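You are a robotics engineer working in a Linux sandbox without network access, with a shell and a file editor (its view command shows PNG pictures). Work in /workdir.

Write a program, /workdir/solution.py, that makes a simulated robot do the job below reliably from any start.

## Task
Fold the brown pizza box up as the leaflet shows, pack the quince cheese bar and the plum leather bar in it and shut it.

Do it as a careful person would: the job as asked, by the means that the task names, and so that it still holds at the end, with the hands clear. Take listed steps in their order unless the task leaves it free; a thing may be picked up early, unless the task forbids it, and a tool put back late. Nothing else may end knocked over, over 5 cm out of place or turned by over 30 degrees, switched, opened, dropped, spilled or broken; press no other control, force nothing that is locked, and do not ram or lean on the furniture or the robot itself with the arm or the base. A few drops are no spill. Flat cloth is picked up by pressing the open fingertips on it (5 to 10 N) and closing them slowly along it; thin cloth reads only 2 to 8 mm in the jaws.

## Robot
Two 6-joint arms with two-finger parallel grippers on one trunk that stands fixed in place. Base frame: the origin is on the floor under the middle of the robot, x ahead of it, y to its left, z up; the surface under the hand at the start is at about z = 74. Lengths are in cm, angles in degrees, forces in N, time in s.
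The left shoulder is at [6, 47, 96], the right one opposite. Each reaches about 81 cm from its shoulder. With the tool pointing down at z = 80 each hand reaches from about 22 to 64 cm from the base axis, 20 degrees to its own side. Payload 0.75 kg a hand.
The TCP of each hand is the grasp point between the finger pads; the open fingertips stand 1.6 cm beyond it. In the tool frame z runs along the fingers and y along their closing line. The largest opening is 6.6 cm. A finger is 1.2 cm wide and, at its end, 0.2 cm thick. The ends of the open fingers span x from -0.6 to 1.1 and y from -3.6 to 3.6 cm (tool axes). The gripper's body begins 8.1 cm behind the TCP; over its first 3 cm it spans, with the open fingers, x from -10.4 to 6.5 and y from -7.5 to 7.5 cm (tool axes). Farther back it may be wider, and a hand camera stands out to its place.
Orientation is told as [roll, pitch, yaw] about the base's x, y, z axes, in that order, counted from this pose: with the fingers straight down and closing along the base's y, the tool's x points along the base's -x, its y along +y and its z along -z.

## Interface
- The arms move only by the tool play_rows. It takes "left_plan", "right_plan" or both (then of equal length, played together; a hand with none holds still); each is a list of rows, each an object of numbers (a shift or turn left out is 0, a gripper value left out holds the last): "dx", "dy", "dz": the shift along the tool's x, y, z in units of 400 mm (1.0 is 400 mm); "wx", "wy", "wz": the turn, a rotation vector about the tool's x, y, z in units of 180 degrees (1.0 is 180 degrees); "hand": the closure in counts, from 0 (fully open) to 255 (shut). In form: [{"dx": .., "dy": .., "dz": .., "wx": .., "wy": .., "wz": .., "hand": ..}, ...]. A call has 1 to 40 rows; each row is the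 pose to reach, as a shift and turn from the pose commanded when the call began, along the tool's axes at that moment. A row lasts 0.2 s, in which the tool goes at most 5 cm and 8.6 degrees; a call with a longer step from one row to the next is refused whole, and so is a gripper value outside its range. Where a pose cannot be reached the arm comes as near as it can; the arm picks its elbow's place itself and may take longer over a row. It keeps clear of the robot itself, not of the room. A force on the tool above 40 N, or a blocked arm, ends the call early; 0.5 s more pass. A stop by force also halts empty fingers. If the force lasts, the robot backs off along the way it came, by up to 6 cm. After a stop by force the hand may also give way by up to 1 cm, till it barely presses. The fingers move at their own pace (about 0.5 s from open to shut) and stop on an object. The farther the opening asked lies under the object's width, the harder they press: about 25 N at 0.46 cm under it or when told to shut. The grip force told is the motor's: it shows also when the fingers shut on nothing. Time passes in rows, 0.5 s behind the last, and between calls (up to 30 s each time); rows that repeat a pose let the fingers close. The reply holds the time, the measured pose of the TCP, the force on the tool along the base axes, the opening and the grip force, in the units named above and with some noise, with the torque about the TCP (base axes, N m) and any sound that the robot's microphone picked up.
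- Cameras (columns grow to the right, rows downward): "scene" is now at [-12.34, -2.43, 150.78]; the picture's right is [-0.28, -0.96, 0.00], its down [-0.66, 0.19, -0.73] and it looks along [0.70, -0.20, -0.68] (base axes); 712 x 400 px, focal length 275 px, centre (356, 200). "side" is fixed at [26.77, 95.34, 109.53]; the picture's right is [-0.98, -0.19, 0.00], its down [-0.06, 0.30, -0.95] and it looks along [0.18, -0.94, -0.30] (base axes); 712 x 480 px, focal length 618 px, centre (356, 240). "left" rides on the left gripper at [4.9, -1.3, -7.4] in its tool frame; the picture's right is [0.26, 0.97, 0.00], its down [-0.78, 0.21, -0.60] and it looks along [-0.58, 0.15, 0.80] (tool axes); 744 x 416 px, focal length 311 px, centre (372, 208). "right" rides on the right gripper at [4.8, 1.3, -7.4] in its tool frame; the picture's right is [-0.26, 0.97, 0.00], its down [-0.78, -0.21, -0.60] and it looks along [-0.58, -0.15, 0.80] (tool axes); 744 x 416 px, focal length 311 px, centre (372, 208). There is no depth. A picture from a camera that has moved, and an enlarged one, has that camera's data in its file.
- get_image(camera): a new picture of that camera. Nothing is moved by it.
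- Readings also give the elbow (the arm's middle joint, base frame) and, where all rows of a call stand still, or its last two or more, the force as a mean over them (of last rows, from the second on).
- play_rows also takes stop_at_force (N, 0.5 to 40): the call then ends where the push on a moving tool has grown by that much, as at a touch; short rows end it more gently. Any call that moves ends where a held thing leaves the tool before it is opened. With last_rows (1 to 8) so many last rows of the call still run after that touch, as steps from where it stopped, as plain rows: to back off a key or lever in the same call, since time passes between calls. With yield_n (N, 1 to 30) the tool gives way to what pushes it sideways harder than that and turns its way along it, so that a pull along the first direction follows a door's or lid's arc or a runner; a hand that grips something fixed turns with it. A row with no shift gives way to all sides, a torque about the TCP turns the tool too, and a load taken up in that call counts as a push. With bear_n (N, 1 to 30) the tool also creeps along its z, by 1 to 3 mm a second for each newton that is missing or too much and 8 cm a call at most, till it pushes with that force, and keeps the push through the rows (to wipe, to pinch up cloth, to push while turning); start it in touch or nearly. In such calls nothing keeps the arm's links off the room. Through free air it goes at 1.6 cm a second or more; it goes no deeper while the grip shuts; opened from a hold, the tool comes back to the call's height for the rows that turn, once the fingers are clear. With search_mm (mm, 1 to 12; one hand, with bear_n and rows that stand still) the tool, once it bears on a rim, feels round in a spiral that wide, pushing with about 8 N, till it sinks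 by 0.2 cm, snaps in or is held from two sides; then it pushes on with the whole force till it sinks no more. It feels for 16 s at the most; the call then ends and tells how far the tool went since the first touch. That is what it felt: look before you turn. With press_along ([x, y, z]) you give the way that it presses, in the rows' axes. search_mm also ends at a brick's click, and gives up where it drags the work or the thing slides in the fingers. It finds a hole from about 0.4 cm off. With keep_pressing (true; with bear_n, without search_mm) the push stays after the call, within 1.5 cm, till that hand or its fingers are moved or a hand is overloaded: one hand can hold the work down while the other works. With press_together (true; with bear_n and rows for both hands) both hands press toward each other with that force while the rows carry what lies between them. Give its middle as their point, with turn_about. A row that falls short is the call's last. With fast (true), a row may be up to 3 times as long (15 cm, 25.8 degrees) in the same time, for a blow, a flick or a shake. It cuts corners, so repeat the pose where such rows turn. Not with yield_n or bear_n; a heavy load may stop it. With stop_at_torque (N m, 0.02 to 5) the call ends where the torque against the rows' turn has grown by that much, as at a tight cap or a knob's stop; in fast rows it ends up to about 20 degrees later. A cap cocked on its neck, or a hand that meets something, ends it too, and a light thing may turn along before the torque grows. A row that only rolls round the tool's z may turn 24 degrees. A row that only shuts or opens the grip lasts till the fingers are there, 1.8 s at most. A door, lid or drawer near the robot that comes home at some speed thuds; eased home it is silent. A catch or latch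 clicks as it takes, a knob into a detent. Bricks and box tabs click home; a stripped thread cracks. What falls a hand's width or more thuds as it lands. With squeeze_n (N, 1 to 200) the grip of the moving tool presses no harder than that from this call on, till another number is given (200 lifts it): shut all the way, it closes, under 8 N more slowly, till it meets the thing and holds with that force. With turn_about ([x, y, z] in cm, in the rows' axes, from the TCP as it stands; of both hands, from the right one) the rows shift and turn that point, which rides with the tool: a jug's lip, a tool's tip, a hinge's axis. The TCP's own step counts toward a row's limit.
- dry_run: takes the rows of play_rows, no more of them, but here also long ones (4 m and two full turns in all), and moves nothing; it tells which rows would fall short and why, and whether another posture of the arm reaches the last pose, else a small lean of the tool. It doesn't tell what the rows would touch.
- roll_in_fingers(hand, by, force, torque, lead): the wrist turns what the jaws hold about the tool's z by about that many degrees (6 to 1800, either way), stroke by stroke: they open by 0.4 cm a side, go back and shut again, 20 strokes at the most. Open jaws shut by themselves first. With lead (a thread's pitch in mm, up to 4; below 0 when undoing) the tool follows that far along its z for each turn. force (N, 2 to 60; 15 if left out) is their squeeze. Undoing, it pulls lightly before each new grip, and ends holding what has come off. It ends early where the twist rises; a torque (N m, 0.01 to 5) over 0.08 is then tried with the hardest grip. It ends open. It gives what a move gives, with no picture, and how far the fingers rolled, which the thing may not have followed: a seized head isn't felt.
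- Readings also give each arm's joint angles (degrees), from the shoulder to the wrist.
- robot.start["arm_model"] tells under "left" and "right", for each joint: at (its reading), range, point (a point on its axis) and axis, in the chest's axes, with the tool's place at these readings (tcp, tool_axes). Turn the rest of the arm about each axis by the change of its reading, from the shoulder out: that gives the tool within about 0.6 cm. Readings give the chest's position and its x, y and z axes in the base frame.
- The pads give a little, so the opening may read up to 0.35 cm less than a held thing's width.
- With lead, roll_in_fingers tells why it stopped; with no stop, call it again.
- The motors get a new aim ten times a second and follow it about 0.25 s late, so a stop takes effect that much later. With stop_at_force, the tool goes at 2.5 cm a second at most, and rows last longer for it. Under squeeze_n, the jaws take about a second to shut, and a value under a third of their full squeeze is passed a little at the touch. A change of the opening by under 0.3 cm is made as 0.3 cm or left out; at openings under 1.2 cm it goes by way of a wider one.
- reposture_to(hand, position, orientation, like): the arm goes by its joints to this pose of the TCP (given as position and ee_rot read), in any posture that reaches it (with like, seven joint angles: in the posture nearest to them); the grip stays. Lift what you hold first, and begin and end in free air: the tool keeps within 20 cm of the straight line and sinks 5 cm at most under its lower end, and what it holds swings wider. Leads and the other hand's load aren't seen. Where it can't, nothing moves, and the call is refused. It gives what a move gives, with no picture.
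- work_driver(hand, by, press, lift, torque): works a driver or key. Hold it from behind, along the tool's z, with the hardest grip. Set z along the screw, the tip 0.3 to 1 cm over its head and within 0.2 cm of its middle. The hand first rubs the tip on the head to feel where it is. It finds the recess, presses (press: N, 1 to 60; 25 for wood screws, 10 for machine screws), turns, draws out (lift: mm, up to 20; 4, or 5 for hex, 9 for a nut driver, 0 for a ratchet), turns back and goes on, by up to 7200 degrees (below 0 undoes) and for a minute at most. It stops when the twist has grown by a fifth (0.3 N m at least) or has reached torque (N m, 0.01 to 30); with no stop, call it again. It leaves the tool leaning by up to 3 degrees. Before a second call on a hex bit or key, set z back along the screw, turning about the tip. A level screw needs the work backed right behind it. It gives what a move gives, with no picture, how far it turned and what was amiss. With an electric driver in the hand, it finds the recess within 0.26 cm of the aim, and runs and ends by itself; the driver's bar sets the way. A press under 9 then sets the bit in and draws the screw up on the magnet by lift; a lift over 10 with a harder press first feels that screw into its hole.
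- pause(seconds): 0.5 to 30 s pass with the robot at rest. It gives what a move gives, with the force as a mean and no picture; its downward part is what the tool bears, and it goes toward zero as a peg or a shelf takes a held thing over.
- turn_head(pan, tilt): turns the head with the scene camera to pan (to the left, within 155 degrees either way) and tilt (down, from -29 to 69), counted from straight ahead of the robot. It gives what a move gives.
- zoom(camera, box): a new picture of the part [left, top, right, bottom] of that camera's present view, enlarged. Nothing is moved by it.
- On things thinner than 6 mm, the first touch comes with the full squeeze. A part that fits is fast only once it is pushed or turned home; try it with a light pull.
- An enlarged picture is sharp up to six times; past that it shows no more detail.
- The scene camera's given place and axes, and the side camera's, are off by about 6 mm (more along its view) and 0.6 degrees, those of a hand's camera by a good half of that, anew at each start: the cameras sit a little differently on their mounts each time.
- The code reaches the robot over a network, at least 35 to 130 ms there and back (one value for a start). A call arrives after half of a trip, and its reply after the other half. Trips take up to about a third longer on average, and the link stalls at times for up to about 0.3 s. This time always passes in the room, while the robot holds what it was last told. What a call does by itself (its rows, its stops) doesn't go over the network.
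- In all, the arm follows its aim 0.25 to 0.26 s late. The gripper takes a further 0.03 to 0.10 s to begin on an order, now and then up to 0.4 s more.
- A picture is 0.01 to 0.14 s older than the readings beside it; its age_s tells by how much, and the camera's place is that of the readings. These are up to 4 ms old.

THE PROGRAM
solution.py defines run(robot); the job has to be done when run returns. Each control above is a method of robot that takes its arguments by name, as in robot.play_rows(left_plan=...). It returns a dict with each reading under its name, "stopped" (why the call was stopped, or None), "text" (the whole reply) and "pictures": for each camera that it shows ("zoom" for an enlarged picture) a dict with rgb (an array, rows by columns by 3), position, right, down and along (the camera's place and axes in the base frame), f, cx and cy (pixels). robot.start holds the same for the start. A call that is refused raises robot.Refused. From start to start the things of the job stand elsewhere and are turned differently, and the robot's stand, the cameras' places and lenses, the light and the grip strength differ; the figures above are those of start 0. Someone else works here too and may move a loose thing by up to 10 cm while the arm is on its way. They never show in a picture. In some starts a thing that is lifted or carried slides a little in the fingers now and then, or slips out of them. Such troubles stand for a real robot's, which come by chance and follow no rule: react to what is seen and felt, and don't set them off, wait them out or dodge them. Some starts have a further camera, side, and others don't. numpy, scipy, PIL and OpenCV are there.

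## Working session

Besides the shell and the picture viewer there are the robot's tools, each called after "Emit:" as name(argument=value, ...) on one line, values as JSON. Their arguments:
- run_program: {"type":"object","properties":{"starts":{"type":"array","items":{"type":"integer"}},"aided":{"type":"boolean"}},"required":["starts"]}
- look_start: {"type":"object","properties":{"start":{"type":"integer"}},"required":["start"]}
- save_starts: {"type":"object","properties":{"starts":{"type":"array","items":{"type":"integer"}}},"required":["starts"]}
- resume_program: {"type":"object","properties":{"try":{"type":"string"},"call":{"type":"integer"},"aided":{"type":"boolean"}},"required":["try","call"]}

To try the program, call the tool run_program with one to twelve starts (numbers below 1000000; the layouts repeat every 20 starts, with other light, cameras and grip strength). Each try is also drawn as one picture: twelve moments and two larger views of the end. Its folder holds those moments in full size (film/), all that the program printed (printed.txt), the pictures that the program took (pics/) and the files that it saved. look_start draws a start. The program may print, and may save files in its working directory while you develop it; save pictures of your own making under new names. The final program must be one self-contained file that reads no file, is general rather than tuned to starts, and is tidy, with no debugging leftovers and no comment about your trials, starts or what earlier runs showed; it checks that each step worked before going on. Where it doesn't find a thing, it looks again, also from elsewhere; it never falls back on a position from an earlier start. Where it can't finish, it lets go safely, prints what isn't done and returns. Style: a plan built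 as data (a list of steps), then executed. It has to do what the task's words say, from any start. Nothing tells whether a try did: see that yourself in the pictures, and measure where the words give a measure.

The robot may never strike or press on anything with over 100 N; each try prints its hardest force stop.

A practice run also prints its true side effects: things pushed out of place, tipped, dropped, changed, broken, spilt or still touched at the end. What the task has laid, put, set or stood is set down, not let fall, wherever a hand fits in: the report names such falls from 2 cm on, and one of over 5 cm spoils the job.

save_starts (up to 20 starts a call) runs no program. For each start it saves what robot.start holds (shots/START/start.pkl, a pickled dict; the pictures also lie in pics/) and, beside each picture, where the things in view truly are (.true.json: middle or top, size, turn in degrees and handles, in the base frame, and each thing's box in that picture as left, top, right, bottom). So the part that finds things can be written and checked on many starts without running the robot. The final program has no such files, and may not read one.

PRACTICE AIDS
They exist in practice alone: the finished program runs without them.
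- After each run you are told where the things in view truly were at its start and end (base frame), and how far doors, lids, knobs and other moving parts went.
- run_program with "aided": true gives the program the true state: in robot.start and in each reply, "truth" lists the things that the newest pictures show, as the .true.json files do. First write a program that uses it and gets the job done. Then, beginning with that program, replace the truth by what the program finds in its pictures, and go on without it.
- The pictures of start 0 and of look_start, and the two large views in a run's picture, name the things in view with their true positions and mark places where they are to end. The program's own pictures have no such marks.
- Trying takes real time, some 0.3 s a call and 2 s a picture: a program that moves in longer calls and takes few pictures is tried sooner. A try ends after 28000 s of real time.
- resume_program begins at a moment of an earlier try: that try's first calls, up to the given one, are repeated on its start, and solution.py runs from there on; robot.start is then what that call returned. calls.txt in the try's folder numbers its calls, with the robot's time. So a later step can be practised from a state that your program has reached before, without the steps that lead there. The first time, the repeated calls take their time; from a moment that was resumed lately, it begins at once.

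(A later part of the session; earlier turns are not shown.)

```bash
cd /workdir && sed -n 1,480p dev/job.py
```

```text
# ---------------------------------------------------------------- moves on the card
WALL, TOP, INNER, EAR_WIDE = 5.82, 0.67, 5.56, 5.3
SIDE_AT, END_AT, EAR_AT = 8.15, 8.65, 8.32
JAWS = 2 * HALF_OPEN
TAPER, BACK = 0.088, 0.418
GUARD, GUARD_HIGH = 17.8, 83.0
BODY = np.array([(-10.8, 0, -12.6), (6.1, 0, -9.6), (1.1, 7.5, -9.7), (1.1, -7.5, -9.7), (-3.4, 7.5, -12.6), (-3.4, -7.5, -12.6)])
OPEN, SHUT = 0.0, 255.0
STEEP = 59  # from this angle on, a side is pushed over by its top edge
OVER_BAR, OVER_WALL = 3.4, 8.2
# front wall, wall top, inner wall, fingertip's place on the inner wall, tilt, other fingertip's gap, push forward and down
ROLL = np.array([(0, 0, 14, 4.3, 48, 9, 0, 0), (20, 8, 27, 4.0, 48, 9, 0, 0), (50, 9, 26, 3.2, 48, 4, 0, 0), (75, 8, 22, 2.2, 44, 3, 0, 0),
                 (90, 10, 22, 1.6, 38, 2, 0, 0), (91, 35, 24, 1.3, 34, 1.3, 1, 1), (91, 62, 24, 1.0, 30, 0.6, 1, 2), (90, 84, 22, 0.8, 26, 0.2, 0, 4),
                 (90, 90, 22, 0.8, 22, 0.1, 0, 6), (90, 88, 35, 1.9, 18, 0.1, 0, 3), (90, 88, 48, 3.2, 12, 0, 0, 2), (90, 88, 60, 4.4, 6, 0, 0, 2)])
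PARK = {"left": (vec(30, 38, 96), lean(-20, 0)), "right": (vec(30, -38, 96), lean(20, 0))}


def closure(width):
    return float(np.clip(255 * (1 - width / JAWS), 0, 255))


def tool(along, closing):
    """Tool axes from the way the fingers point and the line on which they close."""
    z = unit(along)
    y = unit(closing - z * (closing @ z))
    return np.stack([np.cross(y, z), y, z], 1)


def stroke_shape(length, start, goal, anchor, steepest):
    """Rows of (tilt, width, angle) for jaws that fold a flap while one fingertip stays inside its crease."""
    def corner(angle):
        return vec(-length * cosd(angle) - 0.15 * sind(angle) - anchor, length * sind(angle) - 0.15 * cosd(angle) - 0.15)

    height, rows = max(corner(start)[1], 0.0), []
    for angle in np.arange(start, goal + 1.9, 2.0):
        edge = corner(angle)
        share = min(height / np.linalg.norm(edge), 1)
        tilt = max(0.0, np.degrees(np.arctan2(edge[1], -edge[0]) - np.arcsin(share)))
        if tilt > steepest or share > 0.95:
            break
        out, up = vec(-cosd(tilt), sind(tilt)), vec(sind(tilt), cosd(tilt))
        normal = vec(-sind(angle), -cosd(angle))
        by_edge = edge @ out - TAPER * (edge @ up)
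        by_tip = (0.15 - vec(anchor, 0.15) @ normal) / max(out @ normal, 1e-3)
        rows.append((tilt, by_edge if angle - tilt < 85 else by_tip, angle))
    return np.array(rows)


def hull_of(way):
    """The outermost points of the gripper's body all along a way."""
    return np.concatenate([tip + BODY @ axes.T for tip, axes, *_ in way])


def guard_gaps(points):
    """How far points are ahead of the robot's own body."""
    return points[:, 0] + 0.4 * np.maximum(0, points[:, 2] - GUARD_HIGH) - GUARD


def bearing(force, lever=np.zeros(3)):
    """The push of a fingertip that bears down, at a lever from the middle of the jaws."""
    return np.r_[-Z * force, np.cross(lever, -Z * force) / 100]


def stroke_stages(crease, inward, slant, length, start, goal, anchor, steepest, force, first=0.0):
    """One fingertip pins the card inside a crease while the jaws tilt and close, so that the other brings the flap over."""
    axis, upright = np.cross(Z, inward), tool(rot(inward, slant) @ -Z, inward)
    pin = crease + inward * anchor + Z * (CARD + 0.5 * abs(sind(slant)))
    shape = stroke_shape(length, start, goal, anchor, steepest)

    def pose(tilt, width, grip, up=0.0):
        lever = rot(axis, tilt) @ inward * width / 2
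        return pin - lever + Z * up, rot(axis, tilt) @ upright, grip, bearing(0 if up else force, lever)

    bite = closure(shape[0, 1] - 0.6)
    fold = [pose(t, shape[0, 1], bite) for t in np.arange(first, 0, 0.5)]
    fold += [pose(t, w, closure(w - 0.6 * min(1, (goal - a) / 30))) for t, w, a in shape]
    widths = np.r_[np.linspace(shape[-1, 1], JAWS, 7), JAWS]
    leave = [pose(shape[-1, 0], w, closure(before))[:3] + (bearing(force / 2),) for before, w in zip(widths, widths[1:])]
    leave += [pose(shape[-1, 0], JAWS, OPEN, 0.6), pose(shape[-1, 0] - 10, JAWS, OPEN, 7.0)]
    return ([pose(first, JAWS, OPEN, 0.7)], [pose(first, JAWS, OPEN, 0.3), pose(first, JAWS, OPEN, 0.05), pose(first, JAWS, OPEN)],
            [pose(first, shape[0, 1], bite)] * 4, fold + fold[-1:] * 2, leave)


def prise_stages(crease, inward, slant, tilt, goal=58):
    """Jaws take an ear by its edges, the inner fingertip in the slit beside it, and turn it up with its side."""
    axis, upright, low = np.cross(Z, inward), tool(rot(inward, slant) @ -Z, inward), Z * 0.5 * abs(sind(slant))
    bite = closure(EAR_WIDE - 0.7)

    def landing(high, grip, force=0.0):
        return crease - inward * 2.85 + low + Z * high, rot(axis, tilt) @ upright, grip, bearing(force)

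    def turned(angle, grip, force, up=0.0):
        swing = rot(axis, angle)
        middle = crease + Z * CARD / 2 + swing @ (low - inward * (3.5 if grip == OPEN else 2.95) + Z * (up - CARD / 2))
        return middle, swing @ upright, grip, bearing(force, swing @ inward * min(2.6, angle / 4))

    return ([landing(1.0, OPEN)], [landing(0.4, OPEN), landing(0.15, OPEN), landing(0.15, OPEN, 7)], [landing(0.15, bite, 7)] * 6,
            [turned(a, bite, 8) for a in np.r_[0:goal:1.2, goal, goal]] + [turned(a, bite, 4) for a in np.arange(goal, 27, -3.0)],
            [turned(28, OPEN, 0)] * 3 + [turned(25, OPEN, 0, up) for up in (0.3, 0.6, 1.0, 2.0, 4.0, 6.0)])


def edge_of(inward, angle):
    """Where the outer corner of a wall's top edge is, seen from the table under its crease."""
    return Z * CARD / 2 + (WALL * sind(angle) - CARD / 2 * cosd(angle)) * Z - (WALL * cosd(angle) + CARD / 2 * sind(angle)) * inward


def cam_pose(crease, inward, slant, angle, force=0.0, up=0.0):
    """Shut fingers, tilting inward, whose back bears on the top edge of a wall."""
    swing = rot(np.cross(Z, inward), np.interp(angle, (58, 125, 145), (0, 37, 49 - 0.3 * slant)))
    axes, deep = swing @ tool(rot(inward, slant) @ -Z, inward), np.interp(angle, (60, 105, 130), (3.0, 2.4, 3.0))
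    lever = swing @ inward * (0.17 + BACK * deep) - axes[:, 2] * deep
    push = force * rot(np.cross(Z, inward), np.interp(angle, (95, 140), (0, 75))) @ inward
    return crease + edge_of(inward, angle) - lever + Z * up, axes, SHUT, np.r_[push, np.cross(lever, push) / 100]


def clamp_stages(corner, along, inward):
    """Jaws lay a folded ear flat against its side: one fingertip pushes it round, the other backs the side from outside."""
    axes = tool(along * 0.4 - Z, inward)

    def pose(far, inner, outer, up=0.0):
        return corner + along * far + inward * (inner - outer) / 2 + Z * up, axes, closure(inner + outer)

    shut = [pose(2.9, 3.0, 0.6), pose(3.0, 2.4, 0.4), pose(3.1, 1.6, 0.3), pose(3.2, 0.9, 0.2), pose(3.2, 0.45, 0.15)]
    return ([pose(-3.0, 3.2, 1.2, 3.0)], [pose(-3.0, 3.2, 1.2), pose(2.7, 3.2, 1.2), pose(2.7, 3.2, 1.2)],
            shut + [shut[-1][:2] + (SHUT,)] * 4, [pose(3.0, inner, 0.2) for inner in (0.9, 1.6, 2.4, 3.2, 3.2)] + [pose(0.0, 3.2, 0.2), pose(-1.5, 3.2, 0.2), pose(-1.5, 3.2, 0.2, 3.0)])


def twist_stages(crease, axis, flat, start):
    """Jaws pinch a standing ear from above and turn it about its crease."""
    def pose(angle, grip, up=0.0):
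        out = rot(axis, angle) @ flat
        return crease + out * 3.7 + Z * up, tool(-Z, np.cross(axis, out)), grip

    ajar = closure(2.5)
    return ([pose(start, OPEN, 3)], [pose(start, OPEN)] + [pose(start, SHUT)] * 4,
            [pose(a, SHUT) for a in np.r_[start:150:5, 150, 150]],
            [pose(a, SHUT) for a in range(150, 89, -7)] + [pose(90, ajar)] * 3 + [pose(90, ajar, 3.5)])


def carry_stages(source, target, tilt, cant, clear):
    """Jaws take a bar by its long sides and set it down elsewhere; places are (x, y, yaw, height of what it lies on)."""
    def pose(place, high, grip):
        return vec(place[0], place[1], TABLE + high), rot(Z, place[2]) @ rot(X, cant) @ lean(0, tilt), grip

    low, ajar, far = 0.35 + 0.5 * sind(tilt) + 2.3 * abs(sind(cant)), closure(BAR_WIDE + 0.9), np.linalg.norm((target - source)[:2])
    before = source + np.r_[(target - source)[:2], wrap(target[2] - source[2]), 0] * max(0, 1 - 18 / max(far, 1))
    level = OVER_BAR if far > 18 else clear
    return ([pose(source, 10, OPEN), pose(source, max(clear, 5), OPEN)], [pose(source, source[3] + low, OPEN)] + [pose(source, source[3] + low, SHUT)] * 6,
            [pose(source, level, SHUT), pose(before, level, SHUT)], [pose(before, clear, SHUT), pose(target, clear, SHUT)],
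            [pose(target, target[3] + low - 0.15, SHUT)] * 2, [pose(target, target[3] + low - 0.15, ajar)] * 3 + [pose(target, 10, ajar)])


def nudge_stages(source, slide, axes):
    """Fingertips rest lightly on a bar and slide it."""
    top, ajar, force = np.r_[source[:2], TABLE + BAR_HIGH + 0.3], closure(2.5), bearing(4)
    return ([(top + Z, axes, ajar)], [(top, axes, ajar), (top, axes, ajar, force)],
            [(top + slide, axes, ajar, force)], [(top + slide + Z * up, axes, ajar) for up in (0.3, 2, 7)])


# ---------------------------------------------------------------- the job
# Where the box has to lie (x, y, yaw) for the arms to reach each fold, and how far off it may be.
STATIONS = {"far side": (vec(32.5, 2, 4), vec(2.6, 3, 4)), "far side, over": (vec(33, 2, 4), vec(1.8, 3, 4)),
            "near side": (vec(38.7, -4.6, 8), vec(1.9, 2.6, 4)), "near side, over": (vec(39.2, -5.4, 7), vec(1.3, 2.2, 5)),
            "ears": (vec(35, 1, 0), vec(1.8, 3, 3.5)), "walls": (vec(35, 1, 0), vec(3, 4, 4.5)),
            "near wing": (vec(38, -14.5, -4), vec(2, 2.5, 4)), "lid": (vec(35.5, -12, 6.5), vec(2, 3, 3.5))}
WORK_AREA = np.array([(15, -29), (52.5, -29), (52.5, 60), (15, 60)])
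ROLL_LANE = np.array([(27, -40), (43.5, -40), (43.5, 0), (27, 0)])
HANDY = vec(42, -32)
OTHER = {"left": "right", "right": "left"}
SEATS = {QUINCE: 2.8, PLUM: -2.8}


class Job:
    """What is known of the box and the bars, and the moves that fold and pack them."""

    def __init__(self, robot):
        self.hands = Hands(robot)
        self.pose, self.angles, self.bars = None, dict.fromkeys(PANELS, 0.0), {}
        self.scene, self.scene_error, self.table, self.room = None, np.zeros(6), None, None
        self.unsure, self.goes = set(), Counter()
        self.calibrated = self.locked = self.raised = self.troubled = False

    def at(self, u, v, z=0.0):
        origin, axes = frame(self.pose)
        return origin + axes @ vec(u, v, z)

    def way(self, u, v, z=0.0):
        return rot(Z, self.pose[2]) @ vec(u, v, z)

    def expect(self, angles):
        """Notes the angles at which a move should leave some panels; the next look measures them anew."""
        self.angles.update(angles)
        self.unsure.update(angles)

    def earlier(self, what):
        """How often this was tried before."""
        self.goes[what] += 1
        return self.goes[what] - 1

    # ------------------------------------------------------------ getting about
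    def ease(self, name, stages):
        """How far the arm stays from its joints' limits, a straight wrist, the robot's body and what stands on the table."""
        arm, way = self.hands.arms[name], [pose for stage in stages for pose in stage]
        joints = [arm.inverse(tip - axes @ TIP, axes) for tip, axes, *_ in way]
        if any(q is None for q in joints) or np.abs(np.diff(joints, axis=0)).max(initial=0) > 120:
            return -99
        body = hull_of(way)
        tcp, axes = arm.forward(arm.motors_for(joints[guard_gaps(body).argmin() // len(BODY)]))
        own = min(10 * guard_gaps(hull_of([(tcp + axes @ TIP, axes)])).min(),
                  *(min(margin(q), q[4] + 0.01 * (180 - abs(q[5]))) for q in joints))
        return own - 60 if own < 4 else min(own, 5 * on_map(self.room, body - 0.2 * (body[:, 2:] - TABLE) * X).min())

    def either(self, name, stages):
        """The stages with the hand one way round or the other, whichever is easier."""
        turned = [[(tip, axes @ rot(Z, 180), *rest) for tip, axes, *rest in stage] for stage in stages]
        return max(stages, turned, key=lambda s: self.ease(name, s))

    def travel(self, clear=9.0, **goals):
        """Takes hands up, across and down to poses (tip, axes, closure)."""
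        h, top = self.hands, TABLE + clear
        low = {name: h.straight(name, [(h.goal(name)[0] * (1, 1, 0) + Z * top, None, None)])
               for name in goals if h.goal(name)[0][2] < top - 0.5}
        if low:
            h.play(low)
        for name in goals:
            if h.arms[name].lost:
                h.reposture(name, *h.goal(name))
        h.swing(**{name: (tip + Z * max(0, top - tip[2]), axes, grip) for name, (tip, axes, grip, *_) in goals.items()})
        low = {name: h.straight(name, [goal], pace=2.5) for name, goal in goals.items() if goal[0][2] < top}
        if low:
            h.play(low)

    def approach(self, name, stages, within=0.08, held=False):
        """Takes a hand to the first of the stages, the easier way round, and gives the others."""
        above, *rest = self.either(name, stages)
        self.travel(**{name: above[0]})
        self.hands.settle(name, within=within)
        if not held:
            self.confirm()
        return rest

    def park(self, *names):
        away = [name for name in names or PARK if np.linalg.norm(self.hands.goal(name)[0] - PARK[name][0]) > 1]
        if away:
            self.travel(**{name: PARK[name] + (OPEN,) for name in away})

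    def back_off(self):
        """After a mishap: opens the jaws where they are and draws the hands out along their fingers."""
        h, self.troubled = self.hands, True
        for name in sorted(h.arms, key=lambda name: h.arms[name].push.any()):
            tip, axes = h.tip(name)
            ajar = closure(h.opening(name) + 1.5)
            if tip[2] < TABLE + 15:
                with suppress(Failed, h.robot.Refused):
                    h.move(name, *[(tip, axes, ajar)] * 3, (tip - axes[:, 2] * 4 + Z, axes, ajar), pace=1.0)

    # ------------------------------------------------------------ looking
    def zoom(self, points, border):
        """An enlarged picture from the head that holds these points."""
        around = (points[:, None] + border * np.array([X, -X, Y, -Y])).reshape(-1, 3)
        pixels, size = project(self.scene, around), vec(*self.scene["rgb"].shape[1::-1])
        half = size * min(0.5, (np.ptp(pixels, axis=0) / size).max() / 2)
        middle = np.clip((pixels.min(0) + pixels.max(0)) / 2, half, size - half)
        reply = self.hands.call("zoom", camera="scene", box=np.r_[middle - half, middle + half].astype(int).tolist())
        return shifted(reply["pictures"]["zoom"], self.scene_error)

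    def zoom_on_box(self, border=3.0):
        return self.zoom(np.concatenate(panel_outlines(self.pose, self.angles) + panel_outlines(self.pose, {})), border)

    def look(self):
        """Measures the box's pose and folds; where they don't fit the picture, it looks wider and doubts every fold."""
        for border, swing in ((3, 14), (3, 6), (14, 45), (3, 6), (3, 6)):
            view, before = self.zoom_on_box(border), self.pose
            note_look(self, view)
            self.pose, angles, misfit = measure_box(view, self.pose, self.angles, self.unsure, range(-swing, swing + 1, 2))
            note_seen(self, angles, misfit)
            if border < 10 and misfit < 0.02 and apart(self.pose, before) < 3:
                self.angles, self.unsure = angles, set()
                return
            if border > 10:
                self.unsure.update(part for part in PANELS if part.split()[-1] in RANGES)
        raise Failed("the box does not look as it should")

    def confirm(self):
        """Makes sure that the box still lies where a hand is about to touch it."""
        view = self.zoom_on_box()
        here, _, stayed = fit_box(view, self.pose, self.angles, (4, 3))
        there, _, moved = fit_box(view, Evidence(view).locate(self.pose, self.angles, range(-15, 16, 3)), self.angles, (10, 5, 3))
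        note_confirm(self, view, here, stayed, there, moved)
        if moved > max(40, 1.15 * stayed + 10) and apart(there, self.pose) > 1.2:
            raise Failed("the box has been moved")

    def find_box(self):
        h = self.hands
        for name in PARK:
            h.reposture(name, *PARK[name])
        for pan, tilt in ((8, 56), (8, 45), (35, 50), (-20, 50)):
            h.call("turn_head", pan=pan, tilt=tilt)
            self.scene = h.picture("scene")
            self.pose, score = search_blank(self.scene)
            if score > 0.4:
                return self.survey()
        raise Failed("no flat box is in sight")

    def survey(self):
        """Finds the bars and maps the table around them and the box."""
        view = self.find_bars()
        known = [oblong(place, BAR_LONG + 1, BAR_WIDE + 1) for place in self.bars.values() if place is not None]
        self.table, self.room = map_table(view, known + panel_outlines(self.pose, self.angles))

    def find_bars(self):
        view = shifted(self.hands.picture("scene"), self.scene_error)
        for name in BAR_HUES:
            place, score = search_bar(view, name, vec(45, -10), 36, 0.4)
            self.bars[name] = place if score > 0.3 else None
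            note_bar(self, name, place, score)
        return view

    def bar(self, name):
        """Where a bar lies; if the head does not see it, the right hand's camera looks from above."""
        for x, y in product((36, 50, 27), (-12, -30)):
            if self.bars[name] is None:
                over = self.either("right", [[(vec(x, y, TABLE + 18), lean(60, 15), OPEN)]])
                if self.ease("right", over) > 5:
                    self.travel(clear=18, right=over[0][0])
                    place, score = search_bar(self.hands.picture("right"), name, vec(x, y), 20, 0.3)
                    self.bars[name] = place if score > 0.4 else None
        if self.bars[name] is None:
            raise Failed(f"the {name} is not in sight")
        return self.bars[name]

    def viewpoints(self, name, count):
        """Poses from which a hand's camera sees much of the blank, with the joints set as differently as the work will set them."""
        arm, chance, poses = self.hands.arms[name], np.random.default_rng(self.earlier("viewpoints")), []
        rim = rim_points(placements(self.pose, {}), silhouette(self.scene, placements(self.pose, {}))[0])
        for k in range(8000):
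            tip = vec(chance.uniform(24, 50), chance.uniform(-20, 20) + self.pose[1] / 2 - 6 * arm.side, TABLE + chance.uniform(6, 11))
            axes = lean(arm.side * chance.uniform(30, 100), chance.uniform(0, 45), chance.uniform(-100, 100))
            view, body = mounted(arm.mount, tip - axes @ TIP, axes), hull_of([(tip, axes)])
            seen = in_view(view, rim, 30) & (np.linalg.norm(rim - view["position"], axis=1) < 32)
            if seen.mean() > 0.4 - k / 40000 and body[:, 0].min() > 22 and body[:, 2].min() > TABLE + 5:
                if self.ease(name, [[(tip, axes)]]) > 16 and on_map(self.room, tip[None])[0] > 8:
                    poses.append((tip, axes, OPEN))
            if len(poses) == count:
                return sorted(poses, key=lambda pose: arm.motors_at(*pose[:2])[5])
        raise Failed(f"the {name} hand cannot look at the box")

    def calibrate(self):
        """Measures the arms' joint errors and the cameras' places against the flat blank."""
        h, sights, mounts = self.hands, [], {}
        self.park()
        self.scene_error = np.zeros(6)
        self.pose = search_blank(h.picture("scene"))[0]
        self.pose = self.pose + fit_outline(self.zoom_on_box(), self.pose, {}, [0.6] * 6, (3, 3, 5), (25, 15, 8, 4, 4))[0][6:]
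        self.align_scene()
        for name, arm in h.arms.items():
            pictures = []
            for pose in self.viewpoints(name, 10):
                h.swing(**{name: pose})
                view = h.picture(name)
                pictures.append(view)
                x, info, count = fit_outline(view, self.pose, {}, (2, 2, 2, 5, 5, 5), [1e-3] * 3, (60, 60, 40, 40, 25, 15, 8, 5, 4, 4))
                spread = np.linalg.inv(info[:6, :6]) + np.diag([0.05] * 3 + [0.1] * 3) ** 2
                note_sight(self, name, x, count, spread)
                if count > 60:
                    sights.append((name, h.motors(name), shifted(view, x), np.linalg.cholesky(np.linalg.inv(spread)).T))
            mounts[name] = fit_mount(arm.mount, pictures)
            self.park(name)
            self.confirm()
        self.pose, misses = fit_arms(h.arms, sights, mounts, self.pose)
        note_fit(self, sights, mounts, misses)
        agreed = Counter(sight[0] for sight, miss in zip(sights, misses) if np.linalg.norm(miss[:3]) < 0.5)
        if min(agreed[name] for name in h.arms) < 6:
            raise Failed("the hands' pictures do not agree")
        self.align_scene()
        self.survey()
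        self.calibrated = True

    def align_scene(self):
        """Corrects the head camera's place so that it shows the flat blank at its pose."""
        self.scene_error = np.zeros(6)
        self.scene_error = fit_outline(self.zoom_on_box(), self.pose, {}, [0.8] * 6, [1e-3] * 3, (25, 15, 8, 4, 4))[0][:6]

    # ------------------------------------------------------------ holding and shifting the box
    def pad(self, name, u, v, pose=None):
        """The pose of open fingers that rest on the flat card."""
        pose = self.pose if pose is None else pose
        origin, axes = frame(pose)
        return origin + axes @ vec(u, v, CARD + 0.25), lean(pose[2] + 90 * self.hands.arms[name].side, 30)

    def hold(self, force, **pads):
        h = self.hands
        self.travel(**{name: (tip + Z * 1.2, axes, OPEN) for name, (tip, axes) in pads.items()})
        h.settle(*pads, within=0.15, rounds=2)
        self.confirm()
        h.play({name: h.straight(name, [(tip, axes, OPEN), (tip, axes, OPEN, bearing(force))], pace=0.5)
                for name, (tip, axes) in pads.items()})

    def steady(self, name, force=12.0):
        """Holds the blank down at that hand's end."""
        self.hold(force, **{name: self.pad(name, 0, 18 if name == "left" else -16)})

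    def lift(self, *names):
        h = self.hands
        h.play({name: h.straight(name, [(h.tip(name)[0] + Z * up, None, None) for up in (0.3, 3.0)]) for name in names})

    def drag(self, target):
        """Slides the blank under both hands' fingertips."""
        h, start, force = self.hands, self.pose, 6.0
        target = start + (target - start) * min(1.0, 40 / (abs(target[2] - start[2]) + 1e-6))
        choices = {"left": [(0, 18), (4, 18), (0, 12), (4, 12), (4, 25), (-4, 12), (8, 12)],
                   "right": [(0, -12), (4, -12), (0, -17), (4, -17), (0, -6), (4, -6), (-4, -12), (-4, -17), (8, -6)]}

        def ease(name, spot):
            pads = [self.pad(name, *spot, pose) for pose in (start, target)]
            return min(15, self.ease(name, [pads, [(tip + Z * 9, axes) for tip, axes in pads]]))

        spots = {name: max(spots, key=lambda spot: ease(name, spot)) for name, spots in choices.items()}
        ways = {name: [self.pad(name, *spot)] for name, spot in spots.items()}
        self.hold(force, **{name: way[0] for name, way in ways.items()})
        n = int(max(np.linalg.norm((target - start)[:2]), abs(target[2] - start[2]) / 3) / 0.7) + 1
        for t in np.arange(1, n + 1) / n:
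            for name, way in ways.items():
                tip, axes = self.pad(name, *spots[name], start + (target - start) * t)
                way.append((tip, axes, OPEN, bearing(force) + np.r_[unit(tip - way[-1][0]) * force * 0.5, 0, 0, 0]))
        self.pose = target
        h.play({name: h.straight(name, way[1:] + way[-1:]) for name, way in ways.items()})
        show(h, "dragged", "left", "right")
        self.lift(*spots)

    def on_front(self, width=0.0, lean_out=0.0, force=0.0, pitch=0.0, up=0.0):
        """The right hand's pose astride the rolled front wall, with the box pitched about its front edge."""
        swing, flip = rot(self.way(1, 0), pitch), np.sign(self.hands.goal("right")[1][:, 1] @ self.way(0, 1))
        tip = self.at(0, -END_AT, up) + swing @ self.way(0, 0.33, 2.2)
        return tip, swing @ rot(self.way(1, 0), lean_out) @ tool(-Z, self.way(0, flip)), closure(width), bearing(force)

    def take_front(self):
        h, tip = self.hands, self.at(0, 0.33 - END_AT, 2.2)
        down, = self.approach("right", [[(tip + Z * up, tool(-Z, self.way(0, 1)), closure(3.5))] for up in (6, 0)], 0.15)
        h.move("right", *down, *[self.on_front()] * 4, pace=2, squeeze_n=200)
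        show(h, "taken", "right")
        if not 0.6 < h.opening("right") < 1.3:
            raise Failed("the front wall is not between the fingers")

    def leave_front(self, up=7.0):
        self.hands.move("right", *[self.on_front(3.0)] * 3, self.on_front(3.0, up=up))

    def shift(self, target):
        """Takes the box by its front wall and slides it."""
        self.take_front()
        start, way = self.pose, []
        n = int(max(np.linalg.norm((target - start)[:2]), abs(target[2] - start[2]) / 2.5) / 1.2) + 2
        for t in np.arange(n + 1) / n:
            self.pose = start + (target - start) * t
            way.append(self.on_front(pitch=3, up=0.5))
        self.hands.move("right", *way, *[self.on_front(force=3)] * 2, spin=2.5)
        self.leave_front()

    def bring(self, station):
        """Moves the box to a station unless it lies there; after a mishap, nearer to the station's middle."""
        (target, leeway), share = STATIONS[station], 0.4 if self.troubled else 1.0
        self.troubled = False
        for _ in range(5):
            if (np.abs(self.pose - target) < leeway * share).all():
                return
            (self.shift if self.locked else self.drag)(target)
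            self.park()
            self.look()
            share = 1.0
        raise Failed("the box does not follow the hands")

    # ------------------------------------------------------------ the sides and their ears
    def stroke(self, name, stages, squeeze):
        h = self.hands
        press, bite, fold, leave = self.approach(name, stages)
        h.move(name, *press, pace=0.3)
        h.move(name, *bite, squeeze_n=squeeze)
        show(h, "bite", name)
```

```bash
cd /workdir && sed -n 480,930p dev/job.py
```

```text
        show(h, "bite", name)
        h.move(name, *fold, spin=3)
        show(h, "fold", name)
        h.move(name, *leave, jolts=1)

    def prise(self, name, crease, inward, slant):
        h = self.hands
        for _ in range(3):
            tilt = (-1.5, -2.4, -0.7)[self.earlier((name, "prise")) % 3]
            press, bite, fold, leave = self.approach(name, prise_stages(crease, inward, slant, tilt))
            h.move(name, *press, pace=0.3)
            h.move(name, *bite, squeeze_n=20)
            show(h, "bite", name)
            if h.opening(name) > EAR_WIDE - 0.23:
                try:
                    return h.move(name, *fold, spin=3, jolts=2)
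                finally:
                    show(h, "fold", name)
                    h.move(name, *leave, jolts=1)
            h.move(name, press[1], press[1], press[0])

    def crush(self, name, crease, inward, slant, start, goal):
        """Takes a side so far over that it springs back to upright."""
        h, flip = self.hands, np.eye(3)

        def pose(angle, force=0.0, up=0.0):
            tip, axes, *rest = cam_pose(crease, inward, slant, angle, force, up)
            return tip, axes @ flip, *rest

        def reached():
            tip, axes = h.tip(name)
            normal = unit(axes[:, 1] * np.sign(axes[:, 1] @ inward) + BACK * axes[:, 2])
            return min(range(100, 175), key=lambda a: abs((crease + edge_of(inward, a) - tip) @ normal - 0.16))

        over = [pose(start - 11)] + [pose(a, (a - start) / 12) for a in np.arange(start, 138, 4.0)]
        over, = self.approach(name, [[pose(start - 11, 0, 4)], over], 0.3)
        flip = pose(start - 11)[1].T @ over[0][1]
        h.move(name, *over, pace=1.0)
        with suppress(Failed):
            for go in range(3):
                extra = 0.0
                if go and reached() < goal:
                    h.move(name, pose(122, 3), pose(136, 5), pace=1.0)
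                while reached() < goal and extra < 22 and np.linalg.norm(h.reply[name + "_ft_force"]) < 35.5:
                    extra += np.clip((36 - np.linalg.norm(h.reply[name + "_ft_force"])) / 4, 0.7, 3)
                    h.move(name, *[pose(min(goal + 1, 138 + extra), 6 + extra)] * 2)
                show(h, f"crushed {extra:.0f} a{reached()}", name)
        h.move(name, *[pose(a, (a - 85) / 20) for a in range(reached(), 84, -6)], pose(80), pose(80, 0, 4))

    def fold_side(self, sign):
        """One go at a side: the first lifts it off the table, the next ones bend it further and further over."""
        part, name = SIDES[sign] + "side", "left" if sign > 0 else "right"
        self.bring(part if self.angles[part] < STEEP else part + ", over")
        start, inward = self.angles[part], self.way(-sign, 0)
        if start < 12:
            self.expect({part: 25})
            self.hold(12, **{OTHER[name]: self.pad(OTHER[name], 0, -4 * sign)})
            self.prise(name, self.at(sign * SIDE_AT, sign * 10.6), inward, 14 if sign > 0 else 20)
            self.lift(OTHER[name])
        elif start < STEEP:
            # The head sees the far side face on from 30 to 50 degrees; a stroke bears too low a guess, but not too high a one.
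            least = start - 2 if sign < 0 else min(start, 35)
            anchor = min(JAWS - (WALL * cosd(least) + (0.15 - TAPER * WALL) * sind(least)) - 0.6, 5.2)
            start = min(start, least + 5)
            self.expect({part: start + 16})
            self.stroke(name, stroke_stages(self.at(sign * SIDE_AT, sign * 6.3), inward, 6 if sign > 0 else 20, WALL, start, 152, anchor, 52, 12), 6)
        else:
            self.expect({part: 86, **{SIDES[sign] + ear: -15 for ear in ENDS.values()}})
            self.steady(OTHER[name])
            self.crush(name, self.at(sign * SIDE_AT, sign * 4), inward, 10 if sign > 0 else 20, start, 152.5 + sign + 1.5 * min(self.earlier(part), 2))
            self.lift(OTHER[name])

    def stands(self, part):
        """A side has to be pushed over at least once; the more often it was, the less is asked of it."""
        return self.goes[part] > 0 and self.angles[part] >= SIDE_DONE[part] - 2 * (self.goes[part] - 1)

    def fold_ears(self, end):
        """One go at both ears of an end: the first turns them in, the next lays them flat against their sides."""
        h, name = self.hands, "left" if end > 0 else "right"
        self.bring("ears")
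        self.steady(OTHER[name])
        for sign in (-1, 1):
            part = SIDES[sign] + ENDS[end]
            start = self.angles[part]
            if start < 55:
                self.expect({part: 77})
                pinch, fold, leave = self.approach(name, twist_stages(self.at(sign * SIDE_AT, end * EAR_AT, 4.3), Z * sign * end, self.way(0, end), start), 0.2)
                h.move(name, *pinch, pace=2, squeeze_n=25)
                h.move(name, *fold)
                show(h, "twisted", name)
                h.move(name, *leave, spin=7.5)
            elif start < EAR_DONE:
                self.expect({part: 93})
                push, shut, leave = self.approach(name, clamp_stages(self.at(sign * SIDE_AT, end * EAR_AT, 3.8), self.way(0, -end), self.way(-sign, 0)), 0.15)
                h.move(name, *push, pace=1.0, squeeze_n=15)
                h.move(name, *shut)
                show(h, "clamped", name)
                h.move(name, *leave, pace=1.2)
        self.lift(OTHER[name])

    # ------------------------------------------------------------ the front wall
    def lift_inner_wall(self):
        """Bends the inner wall's end off the table, so that a fingertip gets under it later."""
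        self.bring("walls")
        self.expect({"inner wall": 14})
        first = (-2.3, -3.3, -1.5)[self.earlier("inner wall") % 3]
        self.stroke("right", stroke_stages(self.at(0, -END_AT - WALL - TOP), self.way(0, 1), 0, INNER, 0, 60, 0.25, 45, 8, first), 10)

    def roll_way(self):
        """Jaws that roll the front wall over: one fingertip pushes the inner wall round, the other backs the front wall."""
        upright = tool(-Z, self.way(0, 1))

        def pose(tip, tilt, width, push=(0, 0)):
            axes = rot(self.way(1, 0), tilt) @ upright
            lever, force = axes[:, 1] * width / 2, self.way(0, *push)
            return self.at(0, tip[0] - END_AT, tip[1] + CARD / 2) - lever, axes, closure(width), np.r_[force, np.cross(lever, force) / 100]

        def heading(angle):
            return vec(-cosd(angle), sind(angle))

        way = [pose(vec(-13.5, 0.3), 48, 0), pose(vec(-11.2, 0.4), 48, 0)]
        for t in np.arange(0.2, len(ROLL) - 0.99, 0.2):
            wall, top, inner, along, tilt, gap, forward, down = (np.interp(t, np.arange(len(ROLL)), column) for column in ROLL.T)
            slope = wall + top + inner
            tip = WALL * heading(wall) + TOP * heading(wall + top) + along * heading(slope) + CARD / 2 * heading(slope - 90)
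            span = (tip[0] + CARD / 2 + gap) / cosd(tilt)
            way.append(pose(tip, tilt, np.clip(span, 0, JAWS * np.clip(t - 2, 0, 1)), (forward, -down)))
        if self.angles["front wall"] > 25:
            way[:32] = [pose(vec(v, 8.4), 48, JAWS) for v in np.linspace(-4.0, 2.9, 8)] + [pose(vec(2.3, 7.8), 40, 4.8), way[31]]
        return way[:1], way[1:-15], way[-15:]

    def seat_tabs(self):
        """Pinches the rolled wall and rocks the jaws: one way they lift the tabs over the base, the other way they drag them into the slots."""
        h, clicks = self.hands, self.hands.clicks
        for go, force in enumerate((10, 14, 20) * 3):
            if go % 3 == 0:
                h.move("right", *[self.on_front(width, -4, up=-0.7) for width in (0,) * min(go, 2) + (2.4, 1.8, 1.2, 0, 0, 0)], pace=0.5)
                show(h, "pinched", "right")
            h.move("right", self.on_front(0, 8, up=-0.7), self.on_front(0, 8, up=-0.7), self.on_front(0, 3, up=-0.7), spin=2)
            show(h, "rock up", "right")
            for lean_out in (-3, -9):
                h.move("right", *[self.on_front(0, lean_out, force * (h.opening("right") < 1.15), up=-0.7)] * 2, spin=2)
                show(h, f"rock {lean_out}", "right")
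                if h.clicks - clicks >= 2:
                    self.locked = True
                    self.expect({"front wall": 90, "wall top": 80, "inner wall": 101})
                    return h.move("right", self.on_front(0, 0, 4, up=-0.7), spin=2)

    def fold_front(self):
        h = self.hands
        self.bring("walls")
        self.hold(15, left=self.pad("left", 0, 2))
        rise, tuck = self.approach("right", self.roll_way(), 0.15)
        self.expect({"front wall": 50, "wall top": 40, "inner wall": 30})
        h.move("right", *rise, pace=1.2, spin=3, squeeze_n=200)
        show(h, "risen", "right")
        self.lift("left")
        self.park("left")
        h.move("right", *tuck, pace=1.2, spin=3)
        show(h, "tucked", "right")
        self.seat_tabs()
        self.leave_front()

    # ------------------------------------------------------------ the back wall and the lid's rim
    def raise_back(self):
        """Lifts the lid by its flap till the back wall stands, and lays it back, where it stays a little off the table."""
        h = self.hands

        def pose(slope, back=0.0, width=0.0):
            along = self.way(0, cosd(max(slope, 35)), sind(max(slope, 35)))
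            tip = self.at(0, END_AT + 22.1 * cosd(slope), 22.1 * sind(slope) + CARD / 2) + along * (2.3 + back)
            return tip, tool(-along, np.cross(self.way(1, 0), along)), closure(width)

        self.bring("walls")
        self.take_front()
        h.move("right", *[self.on_front(pitch=max(0.0, 12 - 0.55 * self.angles["back wall"]))] * 2, spin=4)
        self.expect({"back wall": 10, "lid": 0, "lid flap": 8})
        take, up, down, leave = self.approach("left", [
            [pose(13, 8, JAWS)], [pose(13, 0, JAWS)] + [pose(13)] * 5, [pose(slope) for slope in range(16, 95, 4)],
            [pose(slope) for slope in range(90, 1, -4)], [pose(14)] + [pose(14, 0, 4)] * 4 + [pose(14, 7, 4)]], 0.3, held=True)
        h.move("left", *take, squeeze_n=8)
        show(h, "on flap", "left")
        h.move("right", self.on_front(), self.on_front(force=8), spin=4)
        if not 0.15 < h.opening("left") < 0.6:
            raise Failed("the flap is not between the fingers")
        h.move("left", *up, pace=2)
        show(h, "back up", "left")
        self.raised = h.opening("left") > 0.15
        h.move("left", *down, pace=2)
        h.move("left", *leave)
        self.leave_front()

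    def fold_rim(self, sign):
        """Folds a wing (sign 1 or -1) or the flap (0): a finger goes under it, the other hand holds the lid, the finger goes round."""
        h, part = self.hands, SIDES[sign] + "lid wing" if sign else "lid flap"
        self.bring("near wing" if sign < 0 else "lid")
        crease, out = (self.at(7.7 * sign, 26.4, CARD / 2), self.way(sign, 0)) if sign else (self.at(0, 30.65, CARD / 2), self.way(0, 1))
        axes = lean(self.pose[2] - 90, 45, -90 * sign if sign else 180)

        def pose(angle, force=0.0, back=0.0, up=0.0, width=0.0):
            lever, radius = self.way(0, 1, -1) * width * 0.354, np.interp(angle, (10, 60), (4.3 if sign else 3.4, 3.6))
            push = force * (Z * cosd(angle + 9) - out * sind(angle + 9))
            tip = crease + radius * (out * cosd(angle) + Z * sind(angle)) + self.way(0, back, up)
            return tip - lever, axes, closure(width), np.r_[push, np.cross(lever, push) / 100]

        wide, goal = JAWS * abs(sign), min(172, (167 if sign else 138) + 5 * (self.angles[part] > 45))
        self.take_front()
        h.move("right", self.on_front(pitch=max(0.0, (14 - self.angles["back wall"]) * 0.55)), spin=2)
        self.expect({part: 92 if sign else 74})
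        self.travel(clear=12, left=pose(15, back=6, width=wide))
        h.settle("left", within=0.15, rounds=2)
        h.move("left", pose(15, width=wide), pace=1.5, squeeze_n=8)
        show(h, "under", "left")
        h.move("right", self.on_front(), spin=2)
        self.leave_front()
        pin = [(self.at(-1.3 * sign, END_AT + 13 * cosd(slope), 0.5 + 13 * sind(slope)), lean(self.pose[2] + 90, 28), closure(5))
               for slope in (25, 12, 0)]
        self.travel(clear=12, right=pin[0])
        h.move("right", *pin[1:], pin[2] + (bearing(18),), pace=0.8)
        h.move("left", *[pose(a, 2.5, width=wide) for a in range(17, 81, 7)],
               *[pose(a, 3.0, width=wide * max(0, (104 - a) / 24)) for a in range(80, 129, 6)])
        show(h, "at 128", "left", "right")
        with suppress(Failed):
            h.settle("left", within=0.4, rounds=2)
            h.move("left", *[pose(a, 3.0 + max(0, a - 150) / 6) for a in np.r_[128:goal:6, goal, goal]])
            h.settle("left", within=0.5, rounds=1)
        show(h, "over", "left")
        h.arms["left"].trim = np.zeros(6)
        h.move("left", *[pose(a, (a - 60) / 30) for a in np.r_[goal:59:-12]], pose(60, 0, 5, 2), pose(60, 0, 7, 8))
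        h.move("right", *pin[::-1], pace=1.5)

    # ------------------------------------------------------------ the bars
    def carry_way(self, source, target, clear, wanted=15):
        """The first of the right hand's ways to take a bar from one place to another that is easy enough, else the easiest; and its ease."""
        on_card, best = drawn(panel_outlines(self.pose, self.angles)), (None, -999)
        cants, tilts = ((0, 12, -12), (0, 12, 24, 36)) if clear < WALL else ((0,), (0, 12, 24))
        for cant, tilt, a, b in product(cants, tilts, (0, 180), (0, 180)):
            ends = [np.r_[place[:2], place[2] + turned, CARD * on_map(on_card, place[None])[0]] for place, turned in ((source, a), (target, b))]
            way = self.either("right", carry_stages(*ends, tilt, cant, clear))
            best = max(best, (way, self.ease("right", way)), key=lambda choice: choice[1])
            if best[1] > wanted:
                break
        return best

    def holds_bar(self):
        return abs(self.hands.opening("right") - BAR_WIDE) < 0.4

    def carry(self, name, target, clear):
        """Takes a bar to a place; from above it, the hand's camera first checks that it is still where it was seen."""
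        h, wanted = self.hands, 15 + 6 * self.earlier((name, "grip"))
        for _ in range(3):
            (above, *_), _ = self.carry_way(self.bar(name), target, clear, wanted)
            self.travel(right=above[1])
            h.settle("right", within=0.15)
            place, score = search_bar(h.picture("right"), name, self.bar(name), 11, 0.2)
            note_bar(self, name, place, score)
            if score < 0.4:
                raise Failed(f"the {name} is not where it was")
            if np.linalg.norm((place - self.bar(name))[:2]) < 1.2 and abs(wrap(2 * (place - self.bar(name))[2])) < 20:
                break
            self.bars[name] = place
        (above, take, lift, across, lower, leave), _ = self.carry_way(self.bar(name), target, clear, wanted)
        h.move("right", above[1], *take, pace=1.2, squeeze_n=6)
        self.goes[name, "grip"] = 0
        for leg, pace in ((lift, 2.5), (across, 2.0), (lower, 1.0)):
            show(h, "carry", "right")
            if not self.holds_bar():
                raise Failed(f"the {name} is not between the fingers")
            try:
                h.move("right", *leg, pace=pace)
            except Failed:
                if self.holds_bar() and leg is not lower:
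                    h.move("right", *lift[::-1], take[-1], pace=1.5)
                raise
        show(h, "put", "right")
        h.move("right", *leave, pace=1.5)

    def room_needed(self):
        """How far each cell of the map is from where the box will lie or slide."""
        poses = [self.pose + (STATIONS["walls"][0] - self.pose) * t for t in np.linspace(0, 1, 9)]
        swept = drawn([outline for pose in poses for outline in panel_outlines(pose, self.angles)])
        return np.minimum(distance_to(swept) - 3, distance_to(drawn([WORK_AREA] if self.locked else [WORK_AREA, ROLL_LANE])))

    def in_the_way(self):
        free = self.room_needed()
        return [name for name in BAR_HUES if free[drawn([oblong(self.bar(name), BAR_LONG, BAR_WIDE)])].min() <= 0]

    def is_clear(self):
        self.find_bars()
        return not self.in_the_way()

    def within_reach(self, place):
        return self.carry_way(place, STATIONS["lid"][0] + (2.8, 0, 90), OVER_WALL)[1] > 6

    def nudge(self, name, others):
        """Slides a bar that the jaws cannot take, under the fingertips, to where they can."""
        h, source = self.hands, self.bar(name)
        free = (distance_to(drawn(others + panel_outlines(self.pose, self.angles))) > 1) & (distance_to(~self.table) > 1)
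        toward = unit(np.r_[HANDY - source[:2], 0])
        for far, aside in product((6, 10, 14), (0, -35, 35, -70, 70)):
            slide = rot(Z, aside) @ toward * far
            if on_map(free, oblong(source + slide, BAR_LONG, BAR_WIDE)).all() and self.carry_way(source + slide, source + slide, OVER_BAR)[1] > 12:
                ways = [nudge_stages(source, slide, lean(azimuth, tilt)) for tilt in (15, 30, 45) for azimuth in range(0, 360, 20)]
                above, press, pull, leave = max(ways, key=lambda way: min(12, self.ease("right", way)))
                self.travel(right=above[0])
                h.settle("right")
                h.move("right", *press, pace=0.4)
                return h.move("right", *pull, *leave, pace=0.8)
        raise Failed(f"the {name} is out of reach")

    def set_aside(self, name):
        """Moves a bar to the nearest free place on the table from which it can be packed."""
        source, others = self.bar(name), [oblong(self.bar(other), BAR_LONG, BAR_WIDE) for other in BAR_HUES if other != name]
        if self.carry_way(source, source, OVER_BAR)[1] < 6:
            return self.nudge(name, others)
        free = (self.room_needed() > 0.5) & (distance_to(~self.table) > 2.5) & (distance_to(drawn(others)) > 3) & (self.room > 5)
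        places = [vec(*place) for place in product(range(30, 64, 2), range(-45, -8), (0, 90))]
        places = [place for place in places if on_map(free, np.r_[oblong(place, BAR_LONG, BAR_WIDE), oblong(place, 3, BAR_WIDE)]).all()]
        for place in sorted(places, key=lambda place: np.linalg.norm(place[:2] - source[:2]) + 0.3 * np.linalg.norm(place[:2] - (35, -35)))[:120:3]:
            if self.carry_way(place, place, OVER_BAR)[1] > 15 and self.within_reach(place) and self.carry_way(source, place, OVER_BAR)[1] > 5:
                return self.carry(name, place, OVER_BAR)
        raise Failed(f"there is no free place for the {name}")

    def clear_away(self):
        self.set_aside(max(self.in_the_way(), key=lambda name: self.bar(name)[0]))

    def pack(self, name):
        self.bring("lid")
        if self.within_reach(self.bar(name)):
            self.carry(name, np.r_[self.at(SEATS[name], 0.3)[:2], self.pose[2] + 90], OVER_WALL)
        else:
            self.set_aside(name)

    def packed(self, name):
        self.find_bars()
        origin, axes = frame(self.pose)
        return (np.abs((oblong(self.bar(name), BAR_LONG, BAR_WIDE) - origin[:2]) @ axes[:2, :2]) < (7.6, 7.6)).all()

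    # ------------------------------------------------------------ the lid
    def on_lid(self, wall, lid, far):
        """The left fingertips' pose against the lid's outer face, far from its crease."""
        tip = self.at(0, END_AT, CARD / 2) + WALL * self.heading(wall) + far * self.heading(wall + lid) + 0.5 * self.heading(wall + lid - 90)
        return tip, lean(self.pose[2] - 90, 45, 180), SHUT

    def on_flap(self, lid, flap, back=0.0):
        """The right fingertips' pose against the flap's outer face."""
        tip = self.at(0, END_AT, CARD / 2 + WALL) + 16.17 * self.heading(90 + lid) + 2.8 * self.heading(90 + lid + flap)
        return tip + 0.3 * self.heading(lid + flap) + self.way(0, -back, back / 3), lean(self.pose[2] + 90, 50), SHUT

    def heading(self, angle):
        return self.way(0, cosd(angle), sind(angle))

    def shut_lid(self):
        """One hand pushes the lid over while the other tucks its flap in behind the front wall."""
        h = self.hands
        self.bring("lid")
        self.take_front()
        h.move("right", self.on_front(force=6))
        self.expect({"back wall": 90, "lid": 64})
        tip, axes, _ = self.on_lid(3, 0, 14)
        self.travel(clear=13, left=(tip + self.way(0, 6), axes, SHUT))
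        h.move("left", *[self.on_lid(wall, 0, 14) for wall in range(3, 90, 4)], *[self.on_lid(90, lid, 14) for lid in range(0, 13, 4)], pace=1.5)
        show(h, "up", "left")
        self.leave_front(4.6)
        h.move("right", (self.at(0, -16, 9), lean(self.pose[2] + 90, 30), SHUT))
        self.travel(right=self.on_flap(64, 70, 5))
        h.move("left", *[self.on_lid(90, lid, 14 - lid / 30) for lid in range(16, 65, 4)], pace=1.5)
        show(h, "low", "left", "right")
        view = self.zoom_on_box()
        note_look(self, view)
        self.pose = fit_box(view, self.pose, self.angles, (12, 6, 3, 3), ("back wall", "lid", "lid flap"))[0]
        note_seen(self, self.angles, 0)
        self.expect({"back wall": 90, "lid": 90, "lid flap": 90})
        h.play({"left": h.straight("left", [self.on_lid(90, 64, 11.9)]), "right": h.straight("right", [self.on_flap(64, 70, 2)])})
        h.settle("left", "right", within=0.15, rounds=2)
        h.move("right", *[self.on_flap(64, flap) for flap in range(70, 105, 8)], pace=1.0)
        show(h, "pushed", "left", "right")
        lids = range(66, 79, 2)
        h.play({"left": h.straight("left", [self.on_lid(90, lid, 11.9) for lid in lids]),
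                "right": h.straight("right", [self.on_flap(lid, 102) for lid in lids])})
        show(h, "in", "left", "right")
        h.move("right", self.on_flap(78, 102, 6), pace=1.0)
        h.move("left", *[self.on_lid(90, lid, 11.9) for lid in (80, 82, 84, 86, 88, 89, 89, 89)])
        show(h, "shut", "left")
        h.move("left", *[self.on_lid(90, lid, 11.9) for lid in (87, 84, 80, 60)], pace=1.0)


# ---------------------------------------------------------------- the plan
Step = namedtuple("Step", "what act done goes")
SIDE_DONE, EAR_DONE = {"far side": 85.5, "near side": 83.5}, 87


def folded(least, *parts):
    return lambda job: all(job.angles[part] >= least for part in parts)


CLEAR = Step("move the bars out of the way", Job.clear_away, Job.is_clear, 6)
PLAN = [
    Step("find the flat box", Job.find_box, lambda job: job.room is not None, 2),
    Step("measure the arms against it", Job.calibrate, lambda job: job.calibrated, 3),
    CLEAR,
    Step("fold the far side up", lambda job: job.fold_side(1), lambda job: job.stands("far side"), 12),
    Step("fold the near side up", lambda job: job.fold_side(-1), lambda job: job.stands("near side"), 12),
    Step("turn the back ears in", lambda job: job.fold_ears(1), folded(EAR_DONE, "far back ear", "near back ear"), 4),
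    Step("lift the end of the inner wall", Job.lift_inner_wall, folded(9, "inner wall"), 4),
    CLEAR,
    Step("turn the front ears in", lambda job: job.fold_ears(-1), folded(EAR_DONE, "far front ear", "near front ear"), 4),
    Step("roll the front wall over the ears and lock its tabs", Job.fold_front, lambda job: job.locked, 4),
    Step("fold the back wall up", Job.raise_back, lambda job: job.raised, 3),
    CLEAR,
    Step("fold the near wing", lambda job: job.fold_rim(-1), folded(82, "near lid wing"), 3),
    Step("fold the far wing", lambda job: job.fold_rim(1), folded(82, "far lid wing"), 3),
    Step("fold the flap", lambda job: job.fold_rim(0), folded(55, "lid flap"), 3),
    Step("pack the " + QUINCE, lambda job: job.pack(QUINCE), lambda job: job.packed(QUINCE), 5),
    Step("pack the " + PLUM, lambda job: job.pack(PLUM), lambda job: job.packed(PLUM), 5),
    Step("shut the lid", Job.shut_lid, folded(85, "back wall", "lid"), 1),
]


def carry_out(job, step):
    """Repeats a step, with a look after each go, till it is seen to be done; tells whether it is."""
    for go in range(step.goes + 1):
        try:
            if job.calibrated and (go or job.unsure):
                job.park()
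                job.look()
            if step.done(job):
                return True
            if go < step.goes:
                mark(job, step)
                step.act(job)
        except (Failed, job.hands.robot.Refused) as trouble:
            print(f"Could not {step.what} at this go: {trouble}")
            job.back_off()
    return False


def run(robot):
    job = Job(robot)
    for k, step in enumerate(PLAN):
        if not carry_out(job, step):
            print("Not done: " + "; ".join(later.what for later in PLAN[k:] if later is not CLEAR))
            return
    print("The box is folded, packed and shut.")
```

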